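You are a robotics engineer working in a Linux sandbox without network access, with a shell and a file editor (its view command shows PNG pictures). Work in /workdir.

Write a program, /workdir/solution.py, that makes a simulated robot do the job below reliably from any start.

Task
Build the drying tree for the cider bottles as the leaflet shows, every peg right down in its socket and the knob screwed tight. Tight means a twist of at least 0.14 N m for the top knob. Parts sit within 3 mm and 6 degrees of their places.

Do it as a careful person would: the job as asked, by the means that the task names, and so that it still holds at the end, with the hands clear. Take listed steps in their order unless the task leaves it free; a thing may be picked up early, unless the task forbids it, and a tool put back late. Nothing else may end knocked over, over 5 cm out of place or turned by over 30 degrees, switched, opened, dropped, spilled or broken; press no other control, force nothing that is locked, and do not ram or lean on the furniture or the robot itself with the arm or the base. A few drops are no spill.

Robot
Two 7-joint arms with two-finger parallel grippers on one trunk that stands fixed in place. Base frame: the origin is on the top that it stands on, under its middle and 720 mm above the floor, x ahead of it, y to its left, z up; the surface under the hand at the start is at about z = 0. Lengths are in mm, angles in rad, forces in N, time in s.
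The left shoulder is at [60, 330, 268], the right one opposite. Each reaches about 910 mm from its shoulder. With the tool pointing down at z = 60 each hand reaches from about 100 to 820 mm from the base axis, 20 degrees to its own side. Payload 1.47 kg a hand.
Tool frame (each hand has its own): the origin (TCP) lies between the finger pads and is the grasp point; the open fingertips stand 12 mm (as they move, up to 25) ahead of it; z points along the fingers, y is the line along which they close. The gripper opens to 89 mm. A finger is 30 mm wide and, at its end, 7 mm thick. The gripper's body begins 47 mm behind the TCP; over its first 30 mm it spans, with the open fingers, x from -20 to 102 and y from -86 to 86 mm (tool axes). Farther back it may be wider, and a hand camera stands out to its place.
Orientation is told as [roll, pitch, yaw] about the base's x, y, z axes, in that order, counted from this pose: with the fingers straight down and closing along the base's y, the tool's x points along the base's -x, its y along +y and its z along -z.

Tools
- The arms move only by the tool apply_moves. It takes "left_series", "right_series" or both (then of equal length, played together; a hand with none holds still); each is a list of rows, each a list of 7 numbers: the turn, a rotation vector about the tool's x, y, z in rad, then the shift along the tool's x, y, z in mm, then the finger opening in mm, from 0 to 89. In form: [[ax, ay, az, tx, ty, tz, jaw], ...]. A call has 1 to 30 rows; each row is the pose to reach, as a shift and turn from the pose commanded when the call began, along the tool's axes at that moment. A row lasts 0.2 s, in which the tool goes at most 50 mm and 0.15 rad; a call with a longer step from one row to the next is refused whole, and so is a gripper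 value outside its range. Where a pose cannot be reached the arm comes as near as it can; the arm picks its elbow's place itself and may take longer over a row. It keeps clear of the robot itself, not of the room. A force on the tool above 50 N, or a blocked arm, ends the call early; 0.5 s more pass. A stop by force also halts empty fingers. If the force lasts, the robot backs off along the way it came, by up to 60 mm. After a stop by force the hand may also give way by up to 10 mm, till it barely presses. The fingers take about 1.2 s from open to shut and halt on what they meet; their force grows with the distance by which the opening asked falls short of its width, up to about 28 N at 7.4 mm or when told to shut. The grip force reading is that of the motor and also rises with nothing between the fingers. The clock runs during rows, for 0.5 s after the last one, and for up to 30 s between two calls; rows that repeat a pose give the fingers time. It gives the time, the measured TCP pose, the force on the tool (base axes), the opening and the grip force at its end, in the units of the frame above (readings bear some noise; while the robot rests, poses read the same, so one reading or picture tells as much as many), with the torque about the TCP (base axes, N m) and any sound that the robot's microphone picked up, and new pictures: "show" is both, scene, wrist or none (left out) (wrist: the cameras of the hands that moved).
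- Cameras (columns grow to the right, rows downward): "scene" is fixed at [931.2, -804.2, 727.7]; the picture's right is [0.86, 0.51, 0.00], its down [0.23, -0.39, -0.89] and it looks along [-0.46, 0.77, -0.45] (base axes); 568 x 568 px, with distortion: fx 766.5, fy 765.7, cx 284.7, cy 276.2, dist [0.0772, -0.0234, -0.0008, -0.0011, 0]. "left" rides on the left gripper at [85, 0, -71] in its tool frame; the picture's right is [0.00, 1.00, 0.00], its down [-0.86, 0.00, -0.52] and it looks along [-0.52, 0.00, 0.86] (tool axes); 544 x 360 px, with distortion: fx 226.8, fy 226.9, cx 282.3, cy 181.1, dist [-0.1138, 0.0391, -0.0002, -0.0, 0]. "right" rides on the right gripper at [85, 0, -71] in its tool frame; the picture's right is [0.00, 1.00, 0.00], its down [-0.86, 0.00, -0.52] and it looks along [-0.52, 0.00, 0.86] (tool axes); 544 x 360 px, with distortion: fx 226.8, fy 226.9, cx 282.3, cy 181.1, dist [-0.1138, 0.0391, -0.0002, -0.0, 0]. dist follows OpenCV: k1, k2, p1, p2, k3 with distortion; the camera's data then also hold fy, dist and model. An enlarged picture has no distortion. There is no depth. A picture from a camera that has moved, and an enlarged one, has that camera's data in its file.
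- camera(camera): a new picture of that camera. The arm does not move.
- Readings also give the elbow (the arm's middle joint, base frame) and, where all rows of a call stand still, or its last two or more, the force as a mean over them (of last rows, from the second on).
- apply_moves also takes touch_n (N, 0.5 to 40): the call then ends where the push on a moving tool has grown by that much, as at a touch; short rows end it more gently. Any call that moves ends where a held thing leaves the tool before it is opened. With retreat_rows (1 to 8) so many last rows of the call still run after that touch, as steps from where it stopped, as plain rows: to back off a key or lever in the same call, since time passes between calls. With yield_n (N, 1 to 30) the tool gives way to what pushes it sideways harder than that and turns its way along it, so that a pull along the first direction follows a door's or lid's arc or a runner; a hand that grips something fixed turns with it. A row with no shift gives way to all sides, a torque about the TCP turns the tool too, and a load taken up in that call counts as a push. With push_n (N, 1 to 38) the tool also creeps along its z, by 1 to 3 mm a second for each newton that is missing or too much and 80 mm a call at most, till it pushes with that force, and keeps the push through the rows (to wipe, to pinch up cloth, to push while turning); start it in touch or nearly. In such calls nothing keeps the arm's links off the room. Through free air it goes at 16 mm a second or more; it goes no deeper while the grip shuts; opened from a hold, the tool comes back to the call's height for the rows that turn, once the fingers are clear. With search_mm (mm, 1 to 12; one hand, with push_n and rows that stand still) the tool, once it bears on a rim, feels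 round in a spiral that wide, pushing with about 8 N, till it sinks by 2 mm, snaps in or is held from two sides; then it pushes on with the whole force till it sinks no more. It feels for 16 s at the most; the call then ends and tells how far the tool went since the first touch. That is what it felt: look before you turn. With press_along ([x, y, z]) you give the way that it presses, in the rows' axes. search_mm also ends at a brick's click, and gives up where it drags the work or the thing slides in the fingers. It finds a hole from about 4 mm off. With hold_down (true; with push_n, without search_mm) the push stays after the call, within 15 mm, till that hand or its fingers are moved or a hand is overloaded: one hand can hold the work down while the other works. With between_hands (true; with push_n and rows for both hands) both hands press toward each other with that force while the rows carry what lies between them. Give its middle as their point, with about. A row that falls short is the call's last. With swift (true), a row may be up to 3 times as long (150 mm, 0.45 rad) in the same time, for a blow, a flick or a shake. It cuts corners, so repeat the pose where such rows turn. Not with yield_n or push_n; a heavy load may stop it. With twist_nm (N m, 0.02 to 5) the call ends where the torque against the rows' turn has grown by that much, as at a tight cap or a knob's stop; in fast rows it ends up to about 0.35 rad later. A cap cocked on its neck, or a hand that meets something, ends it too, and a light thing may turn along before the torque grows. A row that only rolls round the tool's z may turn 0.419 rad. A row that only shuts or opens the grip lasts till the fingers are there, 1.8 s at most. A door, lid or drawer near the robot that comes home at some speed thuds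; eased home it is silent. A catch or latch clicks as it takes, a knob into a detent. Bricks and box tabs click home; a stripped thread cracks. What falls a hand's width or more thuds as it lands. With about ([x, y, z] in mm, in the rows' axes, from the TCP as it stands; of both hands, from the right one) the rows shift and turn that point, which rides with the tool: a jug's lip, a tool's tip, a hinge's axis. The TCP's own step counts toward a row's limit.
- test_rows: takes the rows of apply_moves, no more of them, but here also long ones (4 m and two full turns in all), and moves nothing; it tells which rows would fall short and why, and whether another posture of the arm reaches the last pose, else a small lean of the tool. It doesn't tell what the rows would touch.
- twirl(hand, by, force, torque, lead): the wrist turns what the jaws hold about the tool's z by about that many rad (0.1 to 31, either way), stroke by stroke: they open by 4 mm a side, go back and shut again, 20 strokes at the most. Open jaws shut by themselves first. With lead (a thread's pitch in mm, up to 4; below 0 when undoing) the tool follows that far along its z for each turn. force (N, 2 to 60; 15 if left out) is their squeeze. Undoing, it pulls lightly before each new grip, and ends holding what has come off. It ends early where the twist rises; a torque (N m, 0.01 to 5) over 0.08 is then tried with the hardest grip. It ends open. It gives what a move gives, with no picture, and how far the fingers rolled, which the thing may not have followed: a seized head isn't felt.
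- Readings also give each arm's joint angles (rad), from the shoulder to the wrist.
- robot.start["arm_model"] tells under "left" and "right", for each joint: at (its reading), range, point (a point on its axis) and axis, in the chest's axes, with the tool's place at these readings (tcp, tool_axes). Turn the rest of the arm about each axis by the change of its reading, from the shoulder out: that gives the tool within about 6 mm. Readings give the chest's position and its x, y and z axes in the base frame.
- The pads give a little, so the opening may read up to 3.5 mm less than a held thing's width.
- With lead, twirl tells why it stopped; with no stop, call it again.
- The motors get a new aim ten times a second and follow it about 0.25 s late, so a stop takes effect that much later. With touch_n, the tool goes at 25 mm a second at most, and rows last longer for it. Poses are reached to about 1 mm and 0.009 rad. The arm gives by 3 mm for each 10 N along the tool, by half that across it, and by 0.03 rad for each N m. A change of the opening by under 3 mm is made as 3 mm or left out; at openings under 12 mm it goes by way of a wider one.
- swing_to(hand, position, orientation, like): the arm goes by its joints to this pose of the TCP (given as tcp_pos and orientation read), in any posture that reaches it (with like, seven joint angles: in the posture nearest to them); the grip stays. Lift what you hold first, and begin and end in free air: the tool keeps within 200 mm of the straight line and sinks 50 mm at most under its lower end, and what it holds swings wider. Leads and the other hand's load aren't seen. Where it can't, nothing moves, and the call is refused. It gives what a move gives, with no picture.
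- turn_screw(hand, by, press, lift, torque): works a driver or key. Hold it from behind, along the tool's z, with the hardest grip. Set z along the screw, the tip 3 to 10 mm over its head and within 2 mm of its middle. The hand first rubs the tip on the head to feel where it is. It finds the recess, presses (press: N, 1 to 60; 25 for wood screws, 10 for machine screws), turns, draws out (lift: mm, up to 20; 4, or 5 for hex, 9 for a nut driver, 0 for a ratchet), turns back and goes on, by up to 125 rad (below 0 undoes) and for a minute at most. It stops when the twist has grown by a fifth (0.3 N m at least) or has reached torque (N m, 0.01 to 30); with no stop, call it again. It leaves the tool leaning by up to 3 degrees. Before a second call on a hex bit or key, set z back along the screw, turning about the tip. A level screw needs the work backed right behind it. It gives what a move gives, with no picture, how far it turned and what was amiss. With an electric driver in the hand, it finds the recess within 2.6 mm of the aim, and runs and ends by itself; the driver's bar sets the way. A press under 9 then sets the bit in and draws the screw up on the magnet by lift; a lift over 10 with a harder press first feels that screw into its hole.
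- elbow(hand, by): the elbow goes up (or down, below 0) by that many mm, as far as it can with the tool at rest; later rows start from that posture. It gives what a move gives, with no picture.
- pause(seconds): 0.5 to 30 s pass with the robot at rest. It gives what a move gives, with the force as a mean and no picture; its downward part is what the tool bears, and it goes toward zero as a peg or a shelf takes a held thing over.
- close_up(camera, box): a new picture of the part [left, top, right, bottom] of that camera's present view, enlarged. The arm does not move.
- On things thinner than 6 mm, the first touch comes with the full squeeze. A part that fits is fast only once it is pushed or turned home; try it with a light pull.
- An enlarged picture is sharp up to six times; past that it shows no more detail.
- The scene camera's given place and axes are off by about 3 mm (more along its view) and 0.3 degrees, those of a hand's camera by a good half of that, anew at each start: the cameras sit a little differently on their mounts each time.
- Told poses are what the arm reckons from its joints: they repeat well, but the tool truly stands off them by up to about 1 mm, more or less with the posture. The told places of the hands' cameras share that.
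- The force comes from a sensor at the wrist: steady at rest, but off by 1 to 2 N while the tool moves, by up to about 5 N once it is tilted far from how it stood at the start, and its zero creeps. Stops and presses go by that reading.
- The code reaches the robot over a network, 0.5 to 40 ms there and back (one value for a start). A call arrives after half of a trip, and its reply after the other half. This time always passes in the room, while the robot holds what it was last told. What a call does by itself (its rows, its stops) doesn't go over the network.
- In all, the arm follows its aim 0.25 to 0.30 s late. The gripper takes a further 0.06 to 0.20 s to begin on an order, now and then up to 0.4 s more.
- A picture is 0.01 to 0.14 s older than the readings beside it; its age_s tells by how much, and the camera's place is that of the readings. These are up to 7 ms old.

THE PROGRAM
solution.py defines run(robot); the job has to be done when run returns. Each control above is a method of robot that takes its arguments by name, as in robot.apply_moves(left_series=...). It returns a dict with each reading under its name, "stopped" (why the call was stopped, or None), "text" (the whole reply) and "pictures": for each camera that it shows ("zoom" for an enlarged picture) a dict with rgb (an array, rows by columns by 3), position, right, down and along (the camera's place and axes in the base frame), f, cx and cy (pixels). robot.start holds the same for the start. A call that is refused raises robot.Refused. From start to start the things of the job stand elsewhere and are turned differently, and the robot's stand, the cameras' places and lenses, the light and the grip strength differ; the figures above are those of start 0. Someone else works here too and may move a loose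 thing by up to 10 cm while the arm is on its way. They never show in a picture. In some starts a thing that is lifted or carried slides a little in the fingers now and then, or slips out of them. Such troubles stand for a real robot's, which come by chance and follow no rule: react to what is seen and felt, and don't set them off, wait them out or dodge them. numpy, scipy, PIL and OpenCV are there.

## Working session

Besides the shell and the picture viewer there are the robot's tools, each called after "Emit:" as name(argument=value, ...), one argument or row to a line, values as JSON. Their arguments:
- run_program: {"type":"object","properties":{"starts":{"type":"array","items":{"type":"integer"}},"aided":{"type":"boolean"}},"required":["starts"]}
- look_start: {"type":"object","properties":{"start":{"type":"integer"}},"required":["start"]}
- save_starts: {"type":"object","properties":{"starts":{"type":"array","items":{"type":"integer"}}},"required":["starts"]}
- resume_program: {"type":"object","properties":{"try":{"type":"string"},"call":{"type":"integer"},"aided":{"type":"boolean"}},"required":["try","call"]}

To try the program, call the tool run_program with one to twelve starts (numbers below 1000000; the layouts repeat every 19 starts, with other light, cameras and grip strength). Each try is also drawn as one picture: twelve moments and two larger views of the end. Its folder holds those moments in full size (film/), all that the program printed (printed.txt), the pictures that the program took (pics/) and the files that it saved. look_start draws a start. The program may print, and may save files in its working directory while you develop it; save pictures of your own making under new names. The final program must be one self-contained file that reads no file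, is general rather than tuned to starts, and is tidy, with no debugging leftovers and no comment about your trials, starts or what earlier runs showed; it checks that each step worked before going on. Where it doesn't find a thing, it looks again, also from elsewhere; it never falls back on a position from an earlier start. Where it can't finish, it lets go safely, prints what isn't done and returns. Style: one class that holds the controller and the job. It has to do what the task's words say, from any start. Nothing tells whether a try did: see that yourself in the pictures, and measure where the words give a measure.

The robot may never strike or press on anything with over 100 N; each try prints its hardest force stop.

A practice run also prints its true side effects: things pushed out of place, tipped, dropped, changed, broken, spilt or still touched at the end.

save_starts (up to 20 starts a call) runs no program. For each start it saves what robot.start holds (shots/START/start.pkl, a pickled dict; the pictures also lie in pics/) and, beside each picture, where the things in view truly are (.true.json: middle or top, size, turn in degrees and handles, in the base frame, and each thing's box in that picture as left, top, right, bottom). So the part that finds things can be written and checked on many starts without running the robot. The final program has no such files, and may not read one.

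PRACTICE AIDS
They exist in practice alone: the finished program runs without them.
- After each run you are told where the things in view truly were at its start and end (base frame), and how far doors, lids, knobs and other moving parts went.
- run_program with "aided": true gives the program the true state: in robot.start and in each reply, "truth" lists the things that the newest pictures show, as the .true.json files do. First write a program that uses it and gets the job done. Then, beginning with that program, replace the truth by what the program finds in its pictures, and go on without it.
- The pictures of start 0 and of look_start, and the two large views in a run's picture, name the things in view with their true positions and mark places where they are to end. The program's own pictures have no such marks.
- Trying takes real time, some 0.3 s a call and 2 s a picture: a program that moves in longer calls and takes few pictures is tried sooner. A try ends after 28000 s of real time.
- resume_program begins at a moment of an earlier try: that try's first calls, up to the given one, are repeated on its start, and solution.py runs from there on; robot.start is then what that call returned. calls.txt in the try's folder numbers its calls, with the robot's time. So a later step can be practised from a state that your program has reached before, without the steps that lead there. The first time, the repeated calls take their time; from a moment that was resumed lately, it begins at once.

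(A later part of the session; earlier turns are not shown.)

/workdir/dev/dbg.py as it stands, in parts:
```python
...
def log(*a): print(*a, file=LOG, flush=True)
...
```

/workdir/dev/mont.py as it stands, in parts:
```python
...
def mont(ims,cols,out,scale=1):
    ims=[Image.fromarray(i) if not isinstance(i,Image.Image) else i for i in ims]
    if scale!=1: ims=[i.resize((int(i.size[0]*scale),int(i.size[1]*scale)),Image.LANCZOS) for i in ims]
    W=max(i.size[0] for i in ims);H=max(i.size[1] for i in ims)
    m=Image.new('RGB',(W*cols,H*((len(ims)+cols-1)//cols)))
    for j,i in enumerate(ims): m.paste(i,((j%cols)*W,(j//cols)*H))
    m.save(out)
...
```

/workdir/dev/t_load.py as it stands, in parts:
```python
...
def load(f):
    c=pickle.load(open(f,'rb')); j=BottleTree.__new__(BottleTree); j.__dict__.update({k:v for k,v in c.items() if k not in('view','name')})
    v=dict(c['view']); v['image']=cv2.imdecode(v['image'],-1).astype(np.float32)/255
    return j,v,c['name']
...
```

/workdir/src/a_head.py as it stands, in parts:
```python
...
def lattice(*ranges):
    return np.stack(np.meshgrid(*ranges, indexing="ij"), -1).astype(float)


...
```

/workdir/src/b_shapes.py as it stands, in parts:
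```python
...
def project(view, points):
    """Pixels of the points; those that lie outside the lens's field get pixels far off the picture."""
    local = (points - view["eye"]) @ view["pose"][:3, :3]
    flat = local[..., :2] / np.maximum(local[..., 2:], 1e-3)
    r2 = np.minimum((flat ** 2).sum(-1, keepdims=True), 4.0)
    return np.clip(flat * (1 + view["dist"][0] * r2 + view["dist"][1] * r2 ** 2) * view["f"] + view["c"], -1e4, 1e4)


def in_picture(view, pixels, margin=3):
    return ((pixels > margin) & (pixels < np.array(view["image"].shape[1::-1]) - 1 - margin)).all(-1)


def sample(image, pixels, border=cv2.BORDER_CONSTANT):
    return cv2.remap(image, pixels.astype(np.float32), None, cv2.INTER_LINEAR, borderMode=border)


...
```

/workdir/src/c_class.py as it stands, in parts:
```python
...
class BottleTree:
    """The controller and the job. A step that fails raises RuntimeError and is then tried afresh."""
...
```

Emit:
run_program(
  starts=[19,20,21,22,23,24,25,26,27,28],
  aided=true,
)

```text
start 19: the program ran to its end; ended at 162 s after 137 calls; force stops 0; side effects: none; picture: runs/026_start19/film.png
truly, at the start (base frame, mm): drip dish middle [292.0, 221.0, 35.0], turned 170.0 degrees; red tier middle [390.0, -150.0, 68.0], turned 82.0 degrees; green tier middle [291.0, 669.0, 63.0], turned -170.0 degrees; bottle peg middle [239.0, -95.0, 66.0], turned 77.0 degrees; bottle peg middle [251.0, -45.0, 66.0], turned 77.0 degrees; bottle peg middle [263.0, 6.0, 66.0], turned 77.0 degrees; bottle peg middle [188.0, -83.0, 66.0], turned 77.0 degrees; bottle peg middle [200.0, -33.0, 66.0], turned 77.0 degrees; bottle peg middle [212.0, 18.0, 66.0], turned 77.0 degrees; bottle peg middle [313.0, 405.0, 66.0], turned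 87.0 degrees; bottle peg middle [316.0, 457.0, 66.0], turned 87.0 degrees; bottle peg middle [318.0, 509.0, 66.0], turned 87.0 degrees; bottle peg middle [261.0, 408.0, 66.0], turned 87.0 degrees; bottle peg middle [264.0, 460.0, 66.0], turned 87.0 degrees; bottle peg middle [267.0, 512.0, 66.0], turned 87.0 degrees; top knob middle [440.0, 601.0, 18.0], turned 54.0 degrees
truly, at the end (base frame, mm): drip dish middle [292.0, 221.0, 35.0], turned 170.0 degrees; red tier middle [347.0, 16.0, 68.0], turned 91.0 degrees; green tier middle [291.0, 630.0, 63.0], turned 180.0 degrees; bottle peg middle [239.0, -95.0, 66.0], turned 77.0 degrees; bottle peg middle [276.0, 117.0, 68.0], turned 90.0 degrees; bottle peg middle [263.0, 6.0, 66.0], turned 77.0 degrees; bottle peg middle [188.0, -83.0, 66.0], turned 77.0 degrees; bottle peg middle [200.0, -33.0, 66.0], turned 77.0 degrees; bottle peg middle [212.0, 18.0, 66.0], turned 77.0 degrees; bottle peg middle [312.0, 405.0, 66.0], turned 87.0 degrees; bottle peg middle [302.0, 325.0, 68.0], turned 60.0 degrees; bottle peg middle [318.0, 509.0, 66.0], turned 87.0 degrees; bottle peg middle [261.0, 408.0, 66.0], turned 87.0 degrees; bottle peg middle [263.0, 460.0, 66.0], turned 87.0 degrees; bottle peg middle [266.0, 512.0, 66.0], turned 87.0 degrees; top knob middle [372.0, 169.0, 26.0], turned -138.0 degrees
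19 knob from [380. 448. 212.] to [372. 169.  26.] tilt 88
peg 8 from [301. 325. 176.] gone
70 green from [291. 629. 148.] to [291. 630.  63.] tilt 0
peg 2 from [276. 115. 178.] gone
123 red from [347.  16. 127.] to [347.  16.  68.] tilt 0

start 20: the program ran to its end; ended at 157 s after 131 calls; force stops 0; side effects: none; picture: runs/026_start20/film.png
truly, at the start (base frame, mm): drip dish middle [344.0, 94.0, 35.0], turned -132.0 degrees; red tier middle [270.0, -194.0, 68.0], turned -68.0 degrees; green tier middle [581.0, 35.0, 63.0], turned -130.0 degrees; bottle peg middle [91.0, -146.0, 66.0], turned 32.0 degrees; bottle peg middle [135.0, -118.0, 66.0], turned 32.0 degrees; bottle peg middle [179.0, -90.0, 66.0], turned 32.0 degrees; bottle peg middle [63.0, -102.0, 66.0], turned 32.0 degrees; bottle peg middle [107.0, -74.0, 66.0], turned 32.0 degrees; bottle peg middle [151.0, -46.0, 66.0], turned 32.0 degrees; bottle peg middle [510.0, 213.0, 66.0], turned 68.0 degrees; bottle peg middle [529.0, 261.0, 66.0], turned 68.0 degrees; bottle peg middle [549.0, 309.0, 66.0], turned 68.0 degrees; bottle peg middle [462.0, 232.0, 66.0], turned 68.0 degrees; bottle peg middle [481.0, 280.0, 66.0], turned 68.0 degrees; bottle peg middle [501.0, 328.0, 66.0], turned 68.0 degrees; top knob middle [778.0, 249.0, 18.0], turned 18.0 degrees
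truly, at the end (base frame, mm): drip dish middle [344.0, 94.0, 35.0], turned -132.0 degrees; red tier middle [393.0, -173.0, 55.0], turned -80.0 degrees; green tier middle [477.0, 58.0, 42.0], turned -106.0 degrees; bottle peg middle [91.0, -146.0, 66.0], turned 32.0 degrees; bottle peg middle [150.0, -102.0, 90.0], turned 31.0 degrees; bottle peg middle [179.0, -90.0, 66.0], turned 32.0 degrees; bottle peg middle [63.0, -102.0, 66.0], turned 32.0 degrees; bottle peg middle [107.0, -74.0, 66.0], turned 32.0 degrees; bottle peg middle [151.0, -46.0, 66.0], turned 32.0 degrees; bottle peg middle [510.0, 213.0, 66.0], turned 68.0 degrees; bottle peg middle [414.0, 158.0, 68.0], turned 60.0 degrees; bottle peg middle [549.0, 309.0, 66.0], turned 68.0 degrees; bottle peg middle [462.0, 232.0, 66.0], turned 68.0 degrees; bottle peg middle [481.0, 280.0, 66.0], turned 68.0 degrees; bottle peg middle [501.0, 328.0, 66.0], turned 68.0 degrees; top knob middle [251.0, 100.0, 26.0], turned 118.0 degrees
19 knob from [448. 132. 277.] to [251. 100.  26.] tilt 69
peg 8 from [414. 157. 179.] gone
69 green from [384.  84. 215.] to [477.  58.  42.] tilt 117
peg 2 from [ 151. -102.  151.] gone
117 red from [ 291. -111.  136.] to [ 393. -173.   55.] tilt 60

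start 21: the program ran to its end; ended at 134 s after 117 calls; force stops 0; side effects: none; picture: runs/026_start21/film.png
truly, at the start (base frame, mm): drip dish middle [342.0, 107.0, 35.0], turned -144.0 degrees; red tier middle [294.0, -175.0, 68.0], turned -69.0 degrees; green tier middle [653.0, 153.0, 63.0], turned 165.0 degrees; bottle peg middle [150.0, -130.0, 66.0], turned 54.0 degrees; bottle peg middle [180.0, -88.0, 66.0], turned 54.0 degrees; bottle peg middle [211.0, -46.0, 66.0], turned 54.0 degrees; bottle peg middle [108.0, -99.0, 66.0], turned 54.0 degrees; bottle peg middle [138.0, -57.0, 66.0], turned 54.0 degrees; bottle peg middle [169.0, -15.0, 66.0], turned 54.0 degrees; bottle peg middle [523.0, 243.0, 66.0], turned 25.0 degrees; bottle peg middle [570.0, 266.0, 66.0], turned 25.0 degrees; bottle peg middle [617.0, 288.0, 66.0], turned 25.0 degrees; bottle peg middle [501.0, 290.0, 66.0], turned 25.0 degrees; bottle peg middle [548.0, 313.0, 66.0], turned 25.0 degrees; bottle peg middle [595.0, 335.0, 66.0], turned 25.0 degrees; top knob middle [696.0, 367.0, 18.0], turned 76.0 degrees
truly, at the end (base frame, mm): drip dish middle [342.0, 107.0, 35.0], turned -144.0 degrees; red tier middle [206.0, -194.0, 68.0], turned -70.0 degrees; green tier middle [534.0, 136.0, 63.0], turned 150.0 degrees; bottle peg middle [150.0, -130.0, 66.0], turned 54.0 degrees; bottle peg middle [277.0, 39.0, 27.0], turned 136.0 degrees; bottle peg middle [211.0, -46.0, 66.0], turned 54.0 degrees; bottle peg middle [108.0, -99.0, 66.0], turned 54.0 degrees; bottle peg middle [138.0, -57.0, 66.0], turned 54.0 degrees; bottle peg middle [169.0, -15.0, 66.0], turned 54.0 degrees; bottle peg middle [524.0, 243.0, 66.0], turned 25.0 degrees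; bottle peg middle [520.0, 227.0, 90.0], turned 30.0 degrees; bottle peg middle [618.0, 288.0, 66.0], turned 25.0 degrees; bottle peg middle [502.0, 291.0, 66.0], turned 27.0 degrees; bottle peg middle [549.0, 313.0, 66.0], turned 25.0 degrees; bottle peg middle [595.0, 335.0, 66.0], turned 25.0 degrees; top knob middle [529.0, 294.0, 48.0], turned -13.0 degrees
19 knob from [530. 245. 223.] to [529. 294.  48.] tilt 71
peg 8 from [518. 228. 158.] gone
67 green from [533. 135. 175.] to [534. 136.  63.] tilt 0
96 peg 2 from [330.  92. 195.] to [277.  39.  27.] tilt 77
HALT red the left hand did not get through (stopped in row 6 (left hand): the force on the tool changed by as much as was asked; the commanded pose now lies on the row's line, as far along as the tool got)

start 22: the program ran to its end; ended at 187 s after 152 calls; force stops 0; side effects: none; picture: runs/026_start22/film.png
truly, at the start (base frame, mm): drip dish middle [428.0, 40.0, 35.0], turned 134.0 degrees; red tier middle [188.0, -134.0, 68.0], turned 1.0 degrees; green tier middle [638.0, 126.0, 63.0], turned -71.0 degrees; bottle peg middle [127.0, 4.0, 66.0], turned 43.0 degrees; bottle peg middle [166.0, 40.0, 66.0], turned 43.0 degrees; bottle peg middle [204.0, 75.0, 66.0], turned 43.0 degrees; bottle peg middle [92.0, 43.0, 66.0], turned 43.0 degrees; bottle peg middle [130.0, 78.0, 66.0], turned 43.0 degrees; bottle peg middle [169.0, 113.0, 66.0], turned 43.0 degrees; bottle peg middle [552.0, 291.0, 66.0], turned 12.0 degrees; bottle peg middle [603.0, 302.0, 66.0], turned 12.0 degrees; bottle peg middle [654.0, 313.0, 66.0], turned 12.0 degrees; bottle peg middle [541.0, 342.0, 66.0], turned 12.0 degrees; bottle peg middle [592.0, 353.0, 66.0], turned 12.0 degrees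; bottle peg middle [643.0, 364.0, 66.0], turned 12.0 degrees; top knob middle [760.0, 229.0, 18.0], turned 32.0 degrees
truly, at the end (base frame, mm): drip dish middle [428.0, 40.0, 35.0], turned 134.0 degrees; red tier middle [242.0, -95.0, 68.0], turned 30.0 degrees; green tier middle [417.0, 92.0, 46.0], turned -94.0 degrees; bottle peg middle [127.0, 4.0, 66.0], turned 43.0 degrees; bottle peg middle [289.0, 83.0, 24.0], turned 67.0 degrees; bottle peg middle [204.0, 75.0, 66.0], turned 43.0 degrees; bottle peg middle [92.0, 43.0, 66.0], turned 43.0 degrees; bottle peg middle [130.0, 78.0, 66.0], turned 43.0 degrees; bottle peg middle [169.0, 113.0, 66.0], turned 43.0 degrees; bottle peg middle [552.0, 291.0, 66.0], turned 12.0 degrees; bottle peg middle [458.0, 141.0, 28.0], turned -155.0 degrees; bottle peg middle [654.0, 313.0, 66.0], turned 12.0 degrees; bottle peg middle [541.0, 342.0, 66.0], turned 12.0 degrees; bottle peg middle [592.0, 353.0, 66.0], turned 12.0 degrees; bottle peg middle [643.0, 364.0, 66.0], turned 12.0 degrees; top knob middle [332.0, 277.0, 18.0], turned -155.0 degrees
19 knob from [604. 141. 224.] to [332. 277.  18.] tilt 180
47 peg 8 from [434.  47. 199.] to [459. 140.  28.] tilt 75
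74 green from [504.  71. 198.] to [417.  92.  46.] tilt 110
106 peg 2 from [365.  40. 187.] to [289.  83.  24.] tilt 109
137 red from [243. -95. 134.] to [242. -95.  68.] tilt 0

start 23: the program ran to its end; ended at 170 s after 144 calls; force stops 0; side effects: tree knob on the floor; picture: runs/026_start23/film.png
truly, at the start (base frame, mm): drip dish middle [411.0, 157.0, 35.0], turned -50.0 degrees; red tier middle [284.0, -91.0, 68.0], turned 155.0 degrees; green tier middle [690.0, 427.0, 63.0], turned -21.0 degrees; bottle peg middle [119.0, 25.0, 66.0], turned 14.0 degrees; bottle peg middle [170.0, 37.0, 66.0], turned 14.0 degrees; bottle peg middle [220.0, 49.0, 66.0], turned 14.0 degrees; bottle peg middle [107.0, 75.0, 66.0], turned 14.0 degrees; bottle peg middle [158.0, 88.0, 66.0], turned 14.0 degrees; bottle peg middle [208.0, 100.0, 66.0], turned 14.0 degrees; bottle peg middle [476.0, 421.0, 66.0], turned 48.0 degrees; bottle peg middle [511.0, 460.0, 66.0], turned 48.0 degrees; bottle peg middle [546.0, 498.0, 66.0], turned 48.0 degrees; bottle peg middle [438.0, 456.0, 66.0], turned 48.0 degrees; bottle peg middle [473.0, 495.0, 66.0], turned 48.0 degrees; bottle peg middle [508.0, 533.0, 66.0], turned 48.0 degrees; top knob middle [663.0, 287.0, 18.0], turned 27.0 degrees
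truly, at the end (base frame, mm): drip dish middle [411.0, 157.0, 35.0], turned -50.0 degrees; red tier middle [295.0, -71.0, 68.0], turned 151.0 degrees; green tier middle [551.0, 279.0, 38.0], turned -49.0 degrees; bottle peg middle [119.0, 25.0, 66.0], turned 14.0 degrees; bottle peg middle [338.0, 120.0, 68.0], turned -1.0 degrees; bottle peg middle [221.0, 49.0, 66.0], turned 14.0 degrees; bottle peg middle [107.0, 75.0, 66.0], turned 14.0 degrees; bottle peg middle [158.0, 88.0, 66.0], turned 14.0 degrees; bottle peg middle [208.0, 100.0, 66.0], turned 14.0 degrees; bottle peg middle [476.0, 421.0, 66.0], turned 48.0 degrees; bottle peg middle [361.0, 219.0, 14.0], turned 117.0 degrees; bottle peg middle [546.0, 498.0, 66.0], turned 48.0 degrees; bottle peg middle [438.0, 456.0, 66.0], turned 48.0 degrees; bottle peg middle [473.0, 495.0, 66.0], turned 48.0 degrees; bottle peg middle [508.0, 533.0, 66.0], turned 48.0 degrees; peg rack middle [164.0, 62.0, 15.0], turned 14.0 degrees
19 knob from [606. 258. 180.] to [597. 282.  18.] tilt 67
49 peg 8 from [435. 233. 187.] to [423. 190.  53.] tilt 46
76 green from [440. 185. 221.] to [551. 279.  38.] tilt 110
peg 2 from [337. 120. 184.] gone
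127 red from [295. -70. 138.] to [295. -71.  68.] tilt 0

start 24: the program ran to its end; ended at 150 s after 128 calls; force stops 0; side effects: none; picture: runs/026_start24/film.png
truly, at the start (base frame, mm): drip dish middle [416.0, 66.0, 35.0], turned -126.0 degrees; red tier middle [329.0, -200.0, 68.0], turned 38.0 degrees; green tier middle [639.0, 185.0, 63.0], turned 175.0 degrees; bottle peg middle [158.0, -134.0, 66.0], turned 57.0 degrees; bottle peg middle [186.0, -90.0, 66.0], turned 57.0 degrees; bottle peg middle [215.0, -47.0, 66.0], turned 57.0 degrees; bottle peg middle [114.0, -105.0, 66.0], turned 57.0 degrees; bottle peg middle [143.0, -62.0, 66.0], turned 57.0 degrees; bottle peg middle [171.0, -18.0, 66.0], turned 57.0 degrees; bottle peg middle [520.0, 319.0, 66.0], turned 26.0 degrees; bottle peg middle [567.0, 341.0, 66.0], turned 26.0 degrees; bottle peg middle [614.0, 364.0, 66.0], turned 26.0 degrees; bottle peg middle [497.0, 365.0, 66.0], turned 26.0 degrees; bottle peg middle [544.0, 388.0, 66.0], turned 26.0 degrees; bottle peg middle [591.0, 411.0, 66.0], turned 26.0 degrees; top knob middle [767.0, 287.0, 18.0], turned -37.0 degrees
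truly, at the end (base frame, mm): drip dish middle [416.0, 66.0, 35.0], turned -126.0 degrees; red tier middle [335.0, -52.0, 40.0], turned -176.0 degrees; green tier middle [515.0, 228.0, 38.0], turned -85.0 degrees; bottle peg middle [158.0, -134.0, 66.0], turned 57.0 degrees; bottle peg middle [203.0, -80.0, 90.0], turned 59.0 degrees; bottle peg middle [215.0, -47.0, 66.0], turned 57.0 degrees; bottle peg middle [114.0, -105.0, 66.0], turned 57.0 degrees; bottle peg middle [143.0, -62.0, 66.0], turned 57.0 degrees; bottle peg middle [172.0, -18.0, 66.0], turned 57.0 degrees; bottle peg middle [520.0, 319.0, 66.0], turned 26.0 degrees; bottle peg middle [488.0, 197.0, 60.0], turned 1.0 degrees; bottle peg middle [614.0, 364.0, 66.0], turned 26.0 degrees; bottle peg middle [497.0, 365.0, 66.0], turned 26.0 degrees; bottle peg middle [544.0, 388.0, 66.0], turned 26.0 degrees; bottle peg middle [591.0, 411.0, 66.0], turned 26.0 degrees; top knob middle [507.0, 50.0, 26.0], turned 130.0 degrees
21 knob from [477. 105. 288.] to [507.  50.  26.] tilt 180
peg 8 from [488. 197. 175.] gone
69 green from [619. 175. 149.] to [515. 228.  38.] tilt 110
peg 2 from [202. -80. 150.] gone
114 red from [401.  23. 115.] to [335. -52.  40.] tilt 117

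start 25: the program ran to its end; ended at 173 s after 153 calls; force stops 0; side effects: none; picture: runs/026_start25/film.png
truly, at the start (base frame, mm): drip dish middle [392.0, 116.0, 35.0], turned 52.0 degrees; red tier middle [260.0, -221.0, 68.0], turned 60.0 degrees; green tier middle [676.0, 153.0, 63.0], turned -140.0 degrees; bottle peg middle [156.0, -88.0, 66.0], turned 27.0 degrees; bottle peg middle [202.0, -64.0, 66.0], turned 27.0 degrees; bottle peg middle [248.0, -40.0, 66.0], turned 27.0 degrees; bottle peg middle [132.0, -42.0, 66.0], turned 27.0 degrees; bottle peg middle [178.0, -18.0, 66.0], turned 27.0 degrees; bottle peg middle [224.0, 6.0, 66.0], turned 27.0 degrees; bottle peg middle [557.0, 295.0, 66.0], turned 26.0 degrees; bottle peg middle [603.0, 318.0, 66.0], turned 26.0 degrees; bottle peg middle [650.0, 341.0, 66.0], turned 26.0 degrees; bottle peg middle [534.0, 342.0, 66.0], turned 26.0 degrees; bottle peg middle [580.0, 365.0, 66.0], turned 26.0 degrees; bottle peg middle [627.0, 388.0, 66.0], turned 26.0 degrees; top knob middle [727.0, 275.0, 18.0], turned 93.0 degrees
truly, at the end (base frame, mm): drip dish middle [392.0, 116.0, 35.0], turned 52.0 degrees; red tier middle [328.0, -48.0, 68.0], turned 90.0 degrees; green tier middle [674.0, 154.0, 63.0], turned -151.0 degrees; bottle peg middle [156.0, -88.0, 66.0], turned 27.0 degrees; bottle peg middle [359.0, 45.0, 24.0], turned 160.0 degrees; bottle peg middle [248.0, -40.0, 66.0], turned 27.0 degrees; bottle peg middle [132.0, -42.0, 66.0], turned 27.0 degrees; bottle peg middle [178.0, -18.0, 66.0], turned 27.0 degrees; bottle peg middle [224.0, 6.0, 66.0], turned 27.0 degrees; bottle peg middle [557.0, 295.0, 66.0], turned 26.0 degrees; bottle peg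 middle [560.0, 161.0, 6.0], turned 2.0 degrees; bottle peg middle [534.0, 342.0, 66.0], turned 26.0 degrees; bottle peg middle [580.0, 365.0, 66.0], turned 26.0 degrees; top knob middle [615.0, 34.0, 18.0], turned -133.0 degrees; peg rack middle [190.0, -41.0, 15.0], turned 27.0 degrees
19 knob from [537. 186. 242.] to [615.  34.  18.] tilt 180
51 peg 8 from [550. 268. 160.] to [560. 161.   6.] tilt 90
78 green from [673. 154. 141.] to [674. 154.  63.] tilt 0
107 peg 2 from [262.  -8. 164.] to [359.  45.  24.] tilt 100
137 red from [328. -49. 125.] to [328. -48.  68.] tilt 0

start 26: the program ran to its end; ended at 157 s after 141 calls; force stops 0; side effects: none; picture: runs/026_start26/film.png
truly, at the start (base frame, mm): drip dish middle [394.0, 165.0, 35.0], turned 42.0 degrees; red tier middle [364.0, -141.0, 68.0], turned 46.0 degrees; green tier middle [695.0, 181.0, 63.0], turned 146.0 degrees; bottle peg middle [193.0, -82.0, 66.0], turned 25.0 degrees; bottle peg middle [240.0, -60.0, 66.0], turned 25.0 degrees; bottle peg middle [287.0, -38.0, 66.0], turned 25.0 degrees; bottle peg middle [171.0, -35.0, 66.0], turned 25.0 degrees; bottle peg middle [218.0, -13.0, 66.0], turned 25.0 degrees; bottle peg middle [265.0, 9.0, 66.0], turned 25.0 degrees; bottle peg middle [604.0, 307.0, 66.0], turned 54.0 degrees; bottle peg middle [634.0, 349.0, 66.0], turned 54.0 degrees; bottle peg middle [665.0, 391.0, 66.0], turned 54.0 degrees; bottle peg middle [562.0, 338.0, 66.0], turned 54.0 degrees; bottle peg middle [592.0, 380.0, 66.0], turned 54.0 degrees; bottle peg middle [623.0, 422.0, 66.0], turned 54.0 degrees; top knob middle [763.0, 349.0, 18.0], turned 39.0 degrees
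truly, at the end (base frame, mm): drip dish middle [394.0, 165.0, 35.0], turned 42.0 degrees; red tier middle [365.0, -135.0, 68.0], turned 61.0 degrees; green tier middle [688.0, 181.0, 63.0], turned 150.0 degrees; bottle peg middle [193.0, -82.0, 66.0], turned 25.0 degrees; bottle peg middle [369.0, 135.0, 51.0], turned -6.0 degrees; bottle peg middle [287.0, -38.0, 66.0], turned 25.0 degrees; bottle peg middle [171.0, -35.0, 66.0], turned 25.0 degrees; bottle peg middle [218.0, -13.0, 66.0], turned 25.0 degrees; bottle peg middle [265.0, 9.0, 66.0], turned 25.0 degrees; bottle peg middle [604.0, 307.0, 66.0], turned 54.0 degrees; bottle peg middle [461.0, 218.0, 68.0], turned 30.0 degrees; bottle peg middle [665.0, 392.0, 66.0], turned 54.0 degrees; bottle peg middle [562.0, 338.0, 66.0], turned 54.0 degrees; bottle peg middle [592.0, 380.0, 66.0], turned 54.0 degrees; bottle peg middle [623.0, 422.0, 66.0], turned 54.0 degrees; peg rack middle [229.0, -37.0, 15.0], turned 25.0 degrees
19 knob from [672. 303. 185.] to [740. 277.  18.] tilt 67
peg 8 from [461. 217. 185.] gone
69 green from [689. 181. 143.] to [688. 181.  63.] tilt 0
98 peg 2 from [385. 151. 197.] to [369. 135.  51.] tilt 48
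127 red from [ 365. -135.  140.] to [ 365. -135.   68.] tilt 0

start 27: the program ran to its end; ended at 151 s after 128 calls; force stops 0; side effects: none; picture: runs/026_start27/film.png
truly, at the start (base frame, mm): drip dish middle [347.0, 105.0, 35.0], turned -56.0 degrees; red tier middle [305.0, -174.0, 68.0], turned -19.0 degrees; green tier middle [609.0, 175.0, 63.0], turned -43.0 degrees; bottle peg middle [120.0, -142.0, 66.0], turned 29.0 degrees; bottle peg middle [165.0, -117.0, 66.0], turned 29.0 degrees; bottle peg middle [210.0, -92.0, 66.0], turned 29.0 degrees; bottle peg middle [94.0, -97.0, 66.0], turned 29.0 degrees; bottle peg middle [140.0, -71.0, 66.0], turned 29.0 degrees; bottle peg middle [185.0, -46.0, 66.0], turned 29.0 degrees; bottle peg middle [536.0, 273.0, 66.0], turned 77.0 degrees; bottle peg middle [548.0, 323.0, 66.0], turned 77.0 degrees; bottle peg middle [560.0, 374.0, 66.0], turned 77.0 degrees; bottle peg middle [486.0, 285.0, 66.0], turned 77.0 degrees; bottle peg middle [498.0, 335.0, 66.0], turned 77.0 degrees; bottle peg middle [510.0, 386.0, 66.0], turned 77.0 degrees; top knob middle [758.0, 248.0, 18.0], turned 62.0 degrees
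truly, at the end (base frame, mm): drip dish middle [347.0, 105.0, 35.0], turned -56.0 degrees; red tier middle [328.0, -37.0, 40.0], turned -7.0 degrees; green tier middle [622.0, 319.0, 38.0], turned 17.0 degrees; bottle peg middle [120.0, -142.0, 66.0], turned 29.0 degrees; bottle peg middle [246.0, -18.0, 60.0], turned 31.0 degrees; bottle peg middle [210.0, -92.0, 66.0], turned 29.0 degrees; bottle peg middle [94.0, -97.0, 66.0], turned 29.0 degrees; bottle peg middle [140.0, -71.0, 66.0], turned 29.0 degrees; bottle peg middle [185.0, -46.0, 66.0], turned 29.0 degrees; bottle peg middle [536.0, 273.0, 66.0], turned 77.0 degrees; bottle peg middle [473.0, 241.0, 60.0], turned 59.0 degrees; bottle peg middle [560.0, 374.0, 66.0], turned 77.0 degrees; bottle peg middle [486.0, 285.0, 66.0], turned 77.0 degrees; bottle peg middle [498.0, 335.0, 66.0], turned 77.0 degrees; bottle peg middle [510.0, 386.0, 66.0], turned 77.0 degrees; peg rack middle [152.0, -94.0, 15.0], turned 29.0 degrees
19 knob from [748. 244. 144.] to [726. 321.  18.] tilt 180
peg 8 from [473. 242. 166.] gone
69 green from [606. 175. 142.] to [622. 319.  38.] tilt 110
peg 2 from [246. -18. 170.] gone
119 red from [343.  75. 113.] to [328. -37.  40.] tilt 116

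start 28: the program ran to its end; ended at 162 s after 136 calls; force stops 0; side effects: none; picture: runs/026_start28/film.png
truly, at the start (base frame, mm): drip dish middle [357.0, 84.0, 35.0], turned 61.0 degrees; red tier middle [268.0, -221.0, 68.0], turned 164.0 degrees; green tier middle [645.0, 145.0, 63.0], turned 43.0 degrees; bottle peg middle [140.0, -163.0, 66.0], turned 35.0 degrees; bottle peg middle [183.0, -133.0, 66.0], turned 35.0 degrees; bottle peg middle [225.0, -103.0, 66.0], turned 35.0 degrees; bottle peg middle [110.0, -120.0, 66.0], turned 35.0 degrees; bottle peg middle [153.0, -90.0, 66.0], turned 35.0 degrees; bottle peg middle [195.0, -60.0, 66.0], turned 35.0 degrees; bottle peg middle [569.0, 275.0, 66.0], turned 36.0 degrees; bottle peg middle [611.0, 305.0, 66.0], turned 36.0 degrees; bottle peg middle [653.0, 336.0, 66.0], turned 36.0 degrees; bottle peg middle [538.0, 317.0, 66.0], turned 36.0 degrees; bottle peg middle [580.0, 347.0, 66.0], turned 36.0 degrees; bottle peg middle [622.0, 378.0, 66.0], turned 36.0 degrees; top knob middle [774.0, 284.0, 18.0], turned 28.0 degrees
truly, at the end (base frame, mm): drip dish middle [357.0, 84.0, 35.0], turned 61.0 degrees; red tier middle [312.0, -51.0, 39.0], turned 163.0 degrees; green tier middle [436.0, 99.0, 71.0], turned 22.0 degrees; bottle peg middle [140.0, -163.0, 66.0], turned 35.0 degrees; bottle peg middle [308.0, 106.0, 14.0], turned 11.0 degrees; bottle peg middle [225.0, -103.0, 66.0], turned 35.0 degrees; bottle peg middle [110.0, -120.0, 66.0], turned 35.0 degrees; bottle peg middle [153.0, -90.0, 66.0], turned 35.0 degrees; bottle peg middle [195.0, -60.0, 66.0], turned 35.0 degrees; bottle peg middle [569.0, 275.0, 66.0], turned 36.0 degrees; bottle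 peg middle [391.0, 113.0, 68.0], turned -20.0 degrees; bottle peg middle [653.0, 336.0, 66.0], turned 36.0 degrees; bottle peg middle [538.0, 317.0, 66.0], turned 36.0 degrees; bottle peg middle [580.0, 347.0, 66.0], turned 36.0 degrees; bottle peg middle [622.0, 378.0, 66.0], turned 36.0 degrees; top knob middle [415.0, -154.0, 18.0], turned -100.0 degrees
21 knob from [584. 192. 222.] to [ 415. -154.   18.] tilt 180
peg 8 from [392. 113. 193.] gone
72 green from [436. 100. 205.] to [436.  99.  71.] tilt 0
peg 2 from [322.  42. 190.] gone
122 red from [346.  47. 114.] to [312. -51.  39.] tilt 116
```

```bash
cd /workdir
cat > dev/droplib.py <<'E'
exec(open('/workdir/dev/lib.py').read())
def unpack(v): return dict(v,image=cv2.imdecode(v['image'],-1).astype(np.float32)/255)
def load_drop(f):
    c=pickle.load(open(f,'rb')); j=BottleTree.__new__(BottleTree); j.__dict__.update({k:v for k,v in c.items() if k in('jaw','mount','missing','parts','ground','at_work','state','arms')}); j.dice=np.random.default_rng(0)
    c['views']=[unpack(v) for v in c['views']]; c['wides']=[unpack(v) for v in c['wides']]; c['first']=unpack(c['first']); c['file']=f
    return j,c
def drops(kind): return sorted(glob.glob(f'/workdir/runs/*/drop*_{kind}.pkl'))
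E
cat > tmp/t1.py <<'E'
exec(open('/workdir/dev/droplib.py').read())
ims=[]
for f in drops('knob'):
    j,c=load_drop(f)
    ims+=[cv2.resize((v['image']*255).astype(np.uint8),(272,180),interpolation=cv2.INTER_AREA) for v in c['views']]
    print(f[-24:],c['truth']['tilt'],c['views'][0]['image'].shape,[ (v['eye']-c['truth']['centre']).round().tolist() for v in c['views']])
mont(ims,6,'tmp/m.png')
E
python tmp/t1.py
```

```text
start19/drop032_knob.pkl 88 (358, 544, 3) [[31.0, -19.0, 265.0], [-100.0, -244.0, 265.0], [162.0, 207.0, 265.0]]
start20/drop031_knob.pkl 69 (358, 544, 3) [[-17.0, -30.0, 264.0], [243.0, 99.0, 265.0], [210.0, -159.0, 264.0]]
start21/drop029_knob.pkl 71 (358, 544, 3) [[29.0, -18.0, 243.0], [-101.0, -244.0, 243.0], [160.0, -208.0, 243.0]]
start22/drop029_knob.pkl 180 (358, 544, 3) [[-1.0, 35.0, 273.0], [33.0, -261.0, 273.0], [242.0, -99.0, 273.0]]
start23/drop029_knob.pkl 67 (358, 544, 3) [[34.0, 1.0, 273.0], [-100.0, -242.0, 273.0], [-100.0, 242.0, 273.0]]
start24/drop033_knob.pkl 180 (358, 544, 3) [[29.0, -17.0, 264.0], [-207.0, -160.0, 264.0], [34.0, 262.0, 265.0]]
start25/drop031_knob.pkl 180 (358, 544, 3) [[32.0, -16.0, 273.0], [36.0, 263.0, 273.0], [-208.0, -159.0, 273.0]]
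start26/drop031_knob.pkl 67 (358, 544, 3) [[34.0, -0.0, 273.0], [-101.0, -242.0, 273.0], [-99.0, 242.0, 273.0]]
start27/drop031_knob.pkl 180 (358, 544, 3) [[34.0, -1.0, 273.0], [-100.0, -245.0, 273.0], [-208.0, 159.0, 272.0]]
start28/drop031_knob.pkl 180 (358, 544, 3) [[30.0, 18.0, 271.0], [-99.0, 242.0, 272.0], [162.0, 206.0, 272.0]]
```

View /workdir/tmp/m.png

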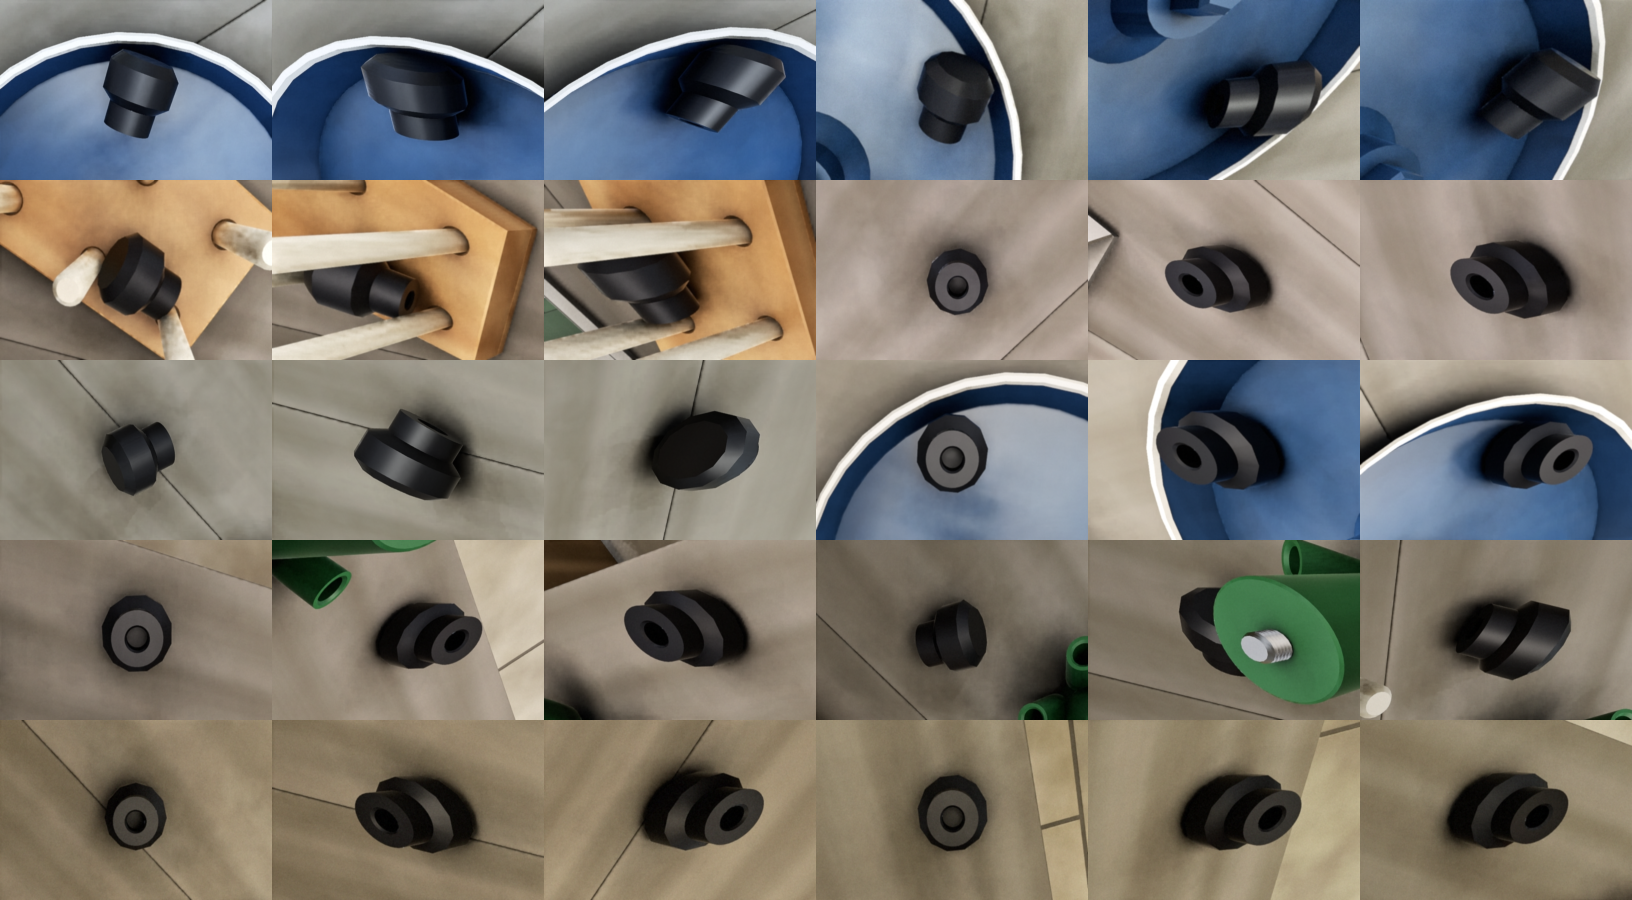

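```bash
cd /workdir; cat > tmp/t1.py <<'E'
exec(open('/workdir/dev/droplib.py').read())
ims=[]
for f in drops('peg')+[f for k in('red','green') for f in drops(k) if load_drop(f)[1]['truth']['tilt']>5]:
    j,c=load_drop(f)
    ims+=[cv2.resize((v['image']*255).astype(np.uint8),(272,180),interpolation=cv2.INTER_AREA) for v in c['views'][:2]]
mont(ims,6,'tmp/m.png')
E
python tmp/t1.py
```

```text
(no output)
```

View /workdir/tmp/m.png

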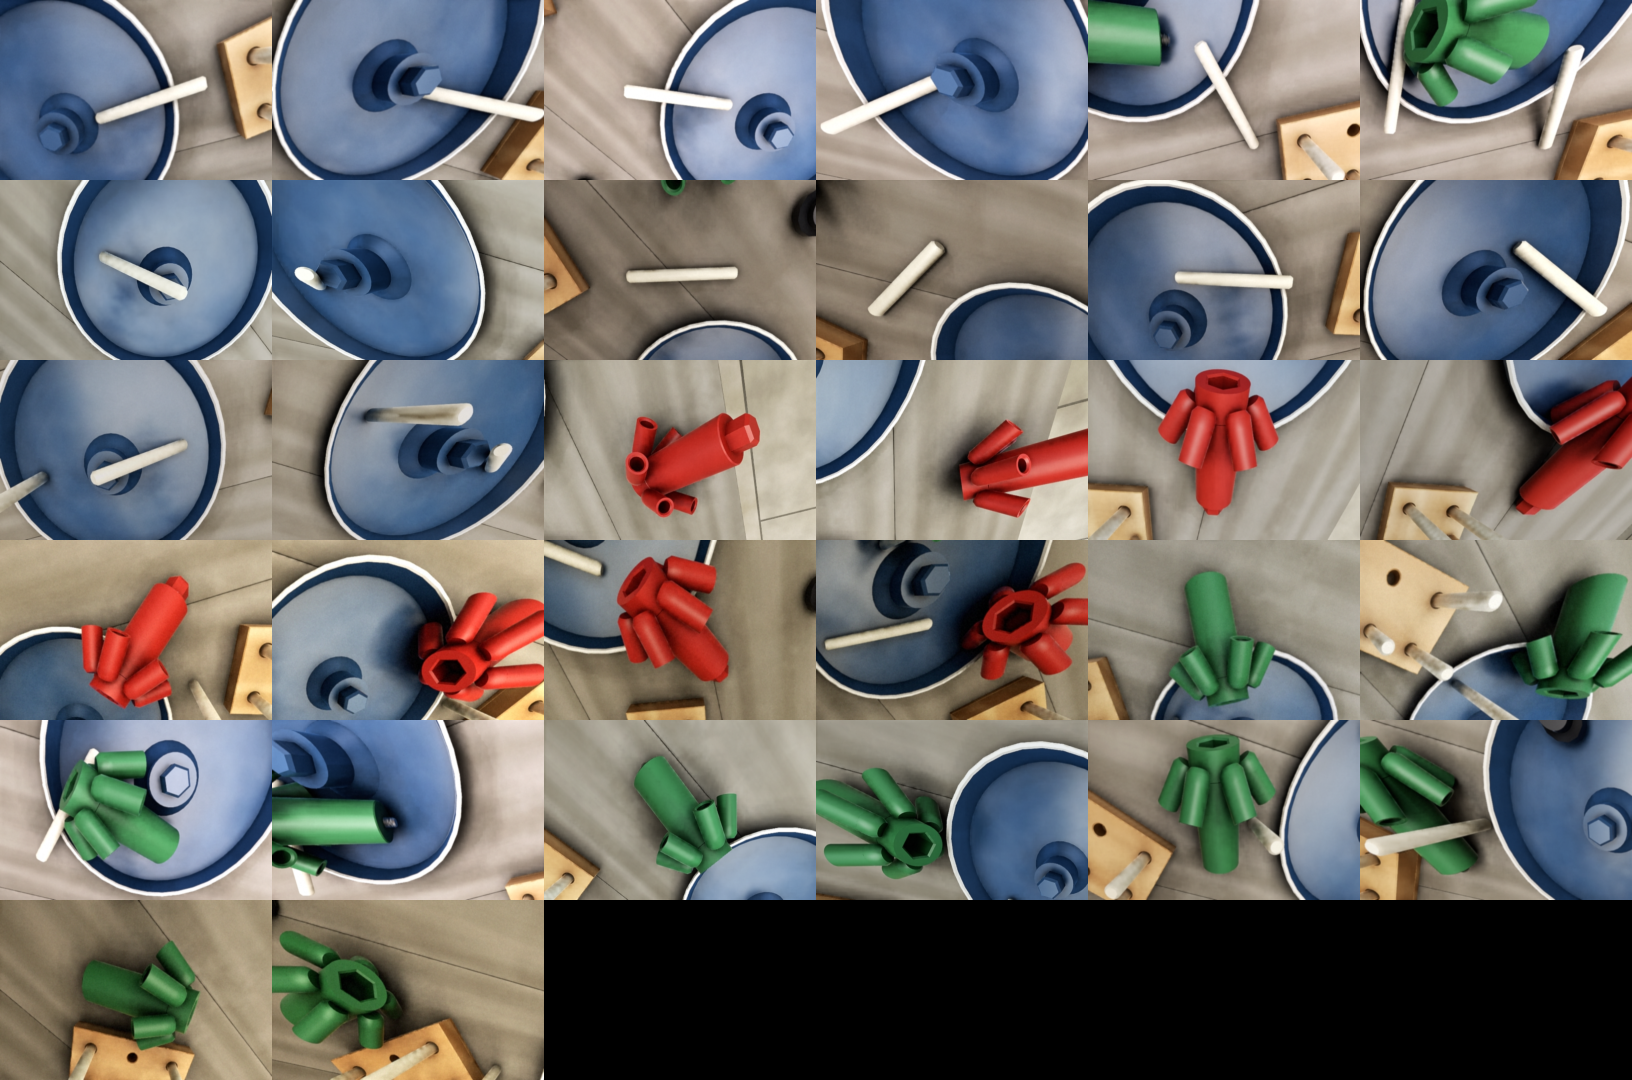

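```bash
cd /workdir; cat > tmp/t1.py <<'E'
exec(open('/workdir/dev/droplib.py').read())
G=lattice(np.arange(-100,1000,20.),np.arange(-1000,1000,20.),(0,))[:,:,0]
for f in drops('peg')+drops('knob'):
    j,c=load_drop(f); w=c['wides'][0]; z=c['views'][0]; p=np.array(c['truth']['centre'])
    pts=p*(1,1,0)+lattice(np.arange(-40,41,5),np.arange(-40,41,5),(0,))[:,:,0]
    a,b=[np.median(sample(v['image'],project(v,pts)),(0,1)) for v in(w,z)]
    out=[]
    for v in(w,c['wides'][1]):
        tone=np.log(v['image']+.05); px=project(v,G); ref=np.median(sample(tone,px)[in_picture(v,px)],0)
        t=sample(tone,project(v,p[None,None]))[0,0]-ref; out+=[np.exp(ref).round(2),np.array([t[0]-t[1],t[2]-t[1],t.mean()])]
    print(f[-19:-4],'zoom/wide',b/a,*out)
E
python tmp/t1.py
```

```text
t21/drop105_peg zoom/wide [1.   1.   1.02] [0.62 0.58 0.56] [-0.03  0.01  0.52] [0.55 0.51 0.47] [-0.07  0.03  0.49]
t22/drop056_peg zoom/wide [1.09 1.06 1.08] [0.71 0.66 0.61] [-0.04  0.04  0.43] [0.73 0.63 0.56] [-0.52  0.49 -1.09]
t22/drop119_peg zoom/wide [0.98 0.98 0.99] [0.71 0.66 0.61] [-0.08  0.08  0.47] [0.75 0.66 0.58] [ 0.   -0.05 -0.27]
t23/drop058_peg zoom/wide [0.95 0.96 0.97] [0.69 0.68 0.63] [-0.01  0.02  0.37] [0.5  0.44 0.4 ] [-0.46  0.41 -0.84]
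t25/drop060_peg zoom/wide [0.87 0.88 0.87] [0.65 0.59 0.54] [-0.05  0.    0.34] [0.65 0.65 0.61] [-0.01  0.06 -0.65]
t25/drop116_peg zoom/wide [0.98 0.98 1.01] [0.56 0.51 0.47] [-0.05  0.04  0.58] [0.64 0.64 0.6 ] [-0.05  0.06 -0.11]
t26/drop107_peg zoom/wide [1.   1.   1.01] [0.64 0.61 0.55] [-0.03  0.05  0.41] [0.69 0.65 0.58] [-0.06  0.07  0.48]
19/drop032_knob zoom/wide [0.89 0.92 0.93] [0.61 0.62 0.62] [-0.07  0.19 -1.24] [0.57 0.56 0.55] [-0.13  0.14 -1.21]
20/drop031_knob zoom/wide [1.09 1.14 1.15] [0.52 0.51 0.46] [-0.04  0.18 -0.8 ] [0.61 0.55 0.47] [-0.09  0.15 -1.19]
21/drop029_knob zoom/wide [1.01 1.01 0.99] [0.62 0.58 0.57] [-0.02  0.05 -0.82] [0.52 0.49 0.45] [-0.06  0.01  0.55]
22/drop029_knob zoom/wide [1.   1.   0.99] [0.67 0.62 0.59] [-0.01  0.09 -1.3 ] [0.77 0.68 0.6 ] [-0.04  0.1  -1.18]
23/drop029_knob zoom/wide [0.98 0.98 0.98] [0.59 0.57 0.52] [-0.05  0.13 -0.71] [0.55 0.49 0.43] [-0.08  0.06 -1.39]
24/drop033_knob zoom/wide [1.09 1.09 1.1 ] [0.63 0.59 0.53] [-0.05  0.08 -0.91] [0.71 0.68 0.61] [-0.07  0.15 -1.44]
25/drop031_knob zoom/wide [0.89 0.9  0.9 ] [0.57 0.53 0.47] [-0.03  0.07 -0.85] [0.65 0.64 0.61] [-0.05  0.08  0.05]
26/drop031_knob zoom/wide [0.86 0.86 0.86] [0.56 0.53 0.5 ] [-0.05  0.08 -1.28] [0.6  0.55 0.5 ] [-0.74 -0.47 -1.07]
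27/drop031_knob zoom/wide [0.97 0.97 0.97] [0.55 0.49 0.4 ] [-0.09  0.02 -1.23] [0.5  0.45 0.37] [-0.07  0.04 -1.42]
28/drop031_knob zoom/wide [1.01 1.01 1.01] [0.6  0.55 0.45] [-0.02  0.06 -1.16] [0.51 0.43 0.36] [-0.04  0.1  -1.19]
```

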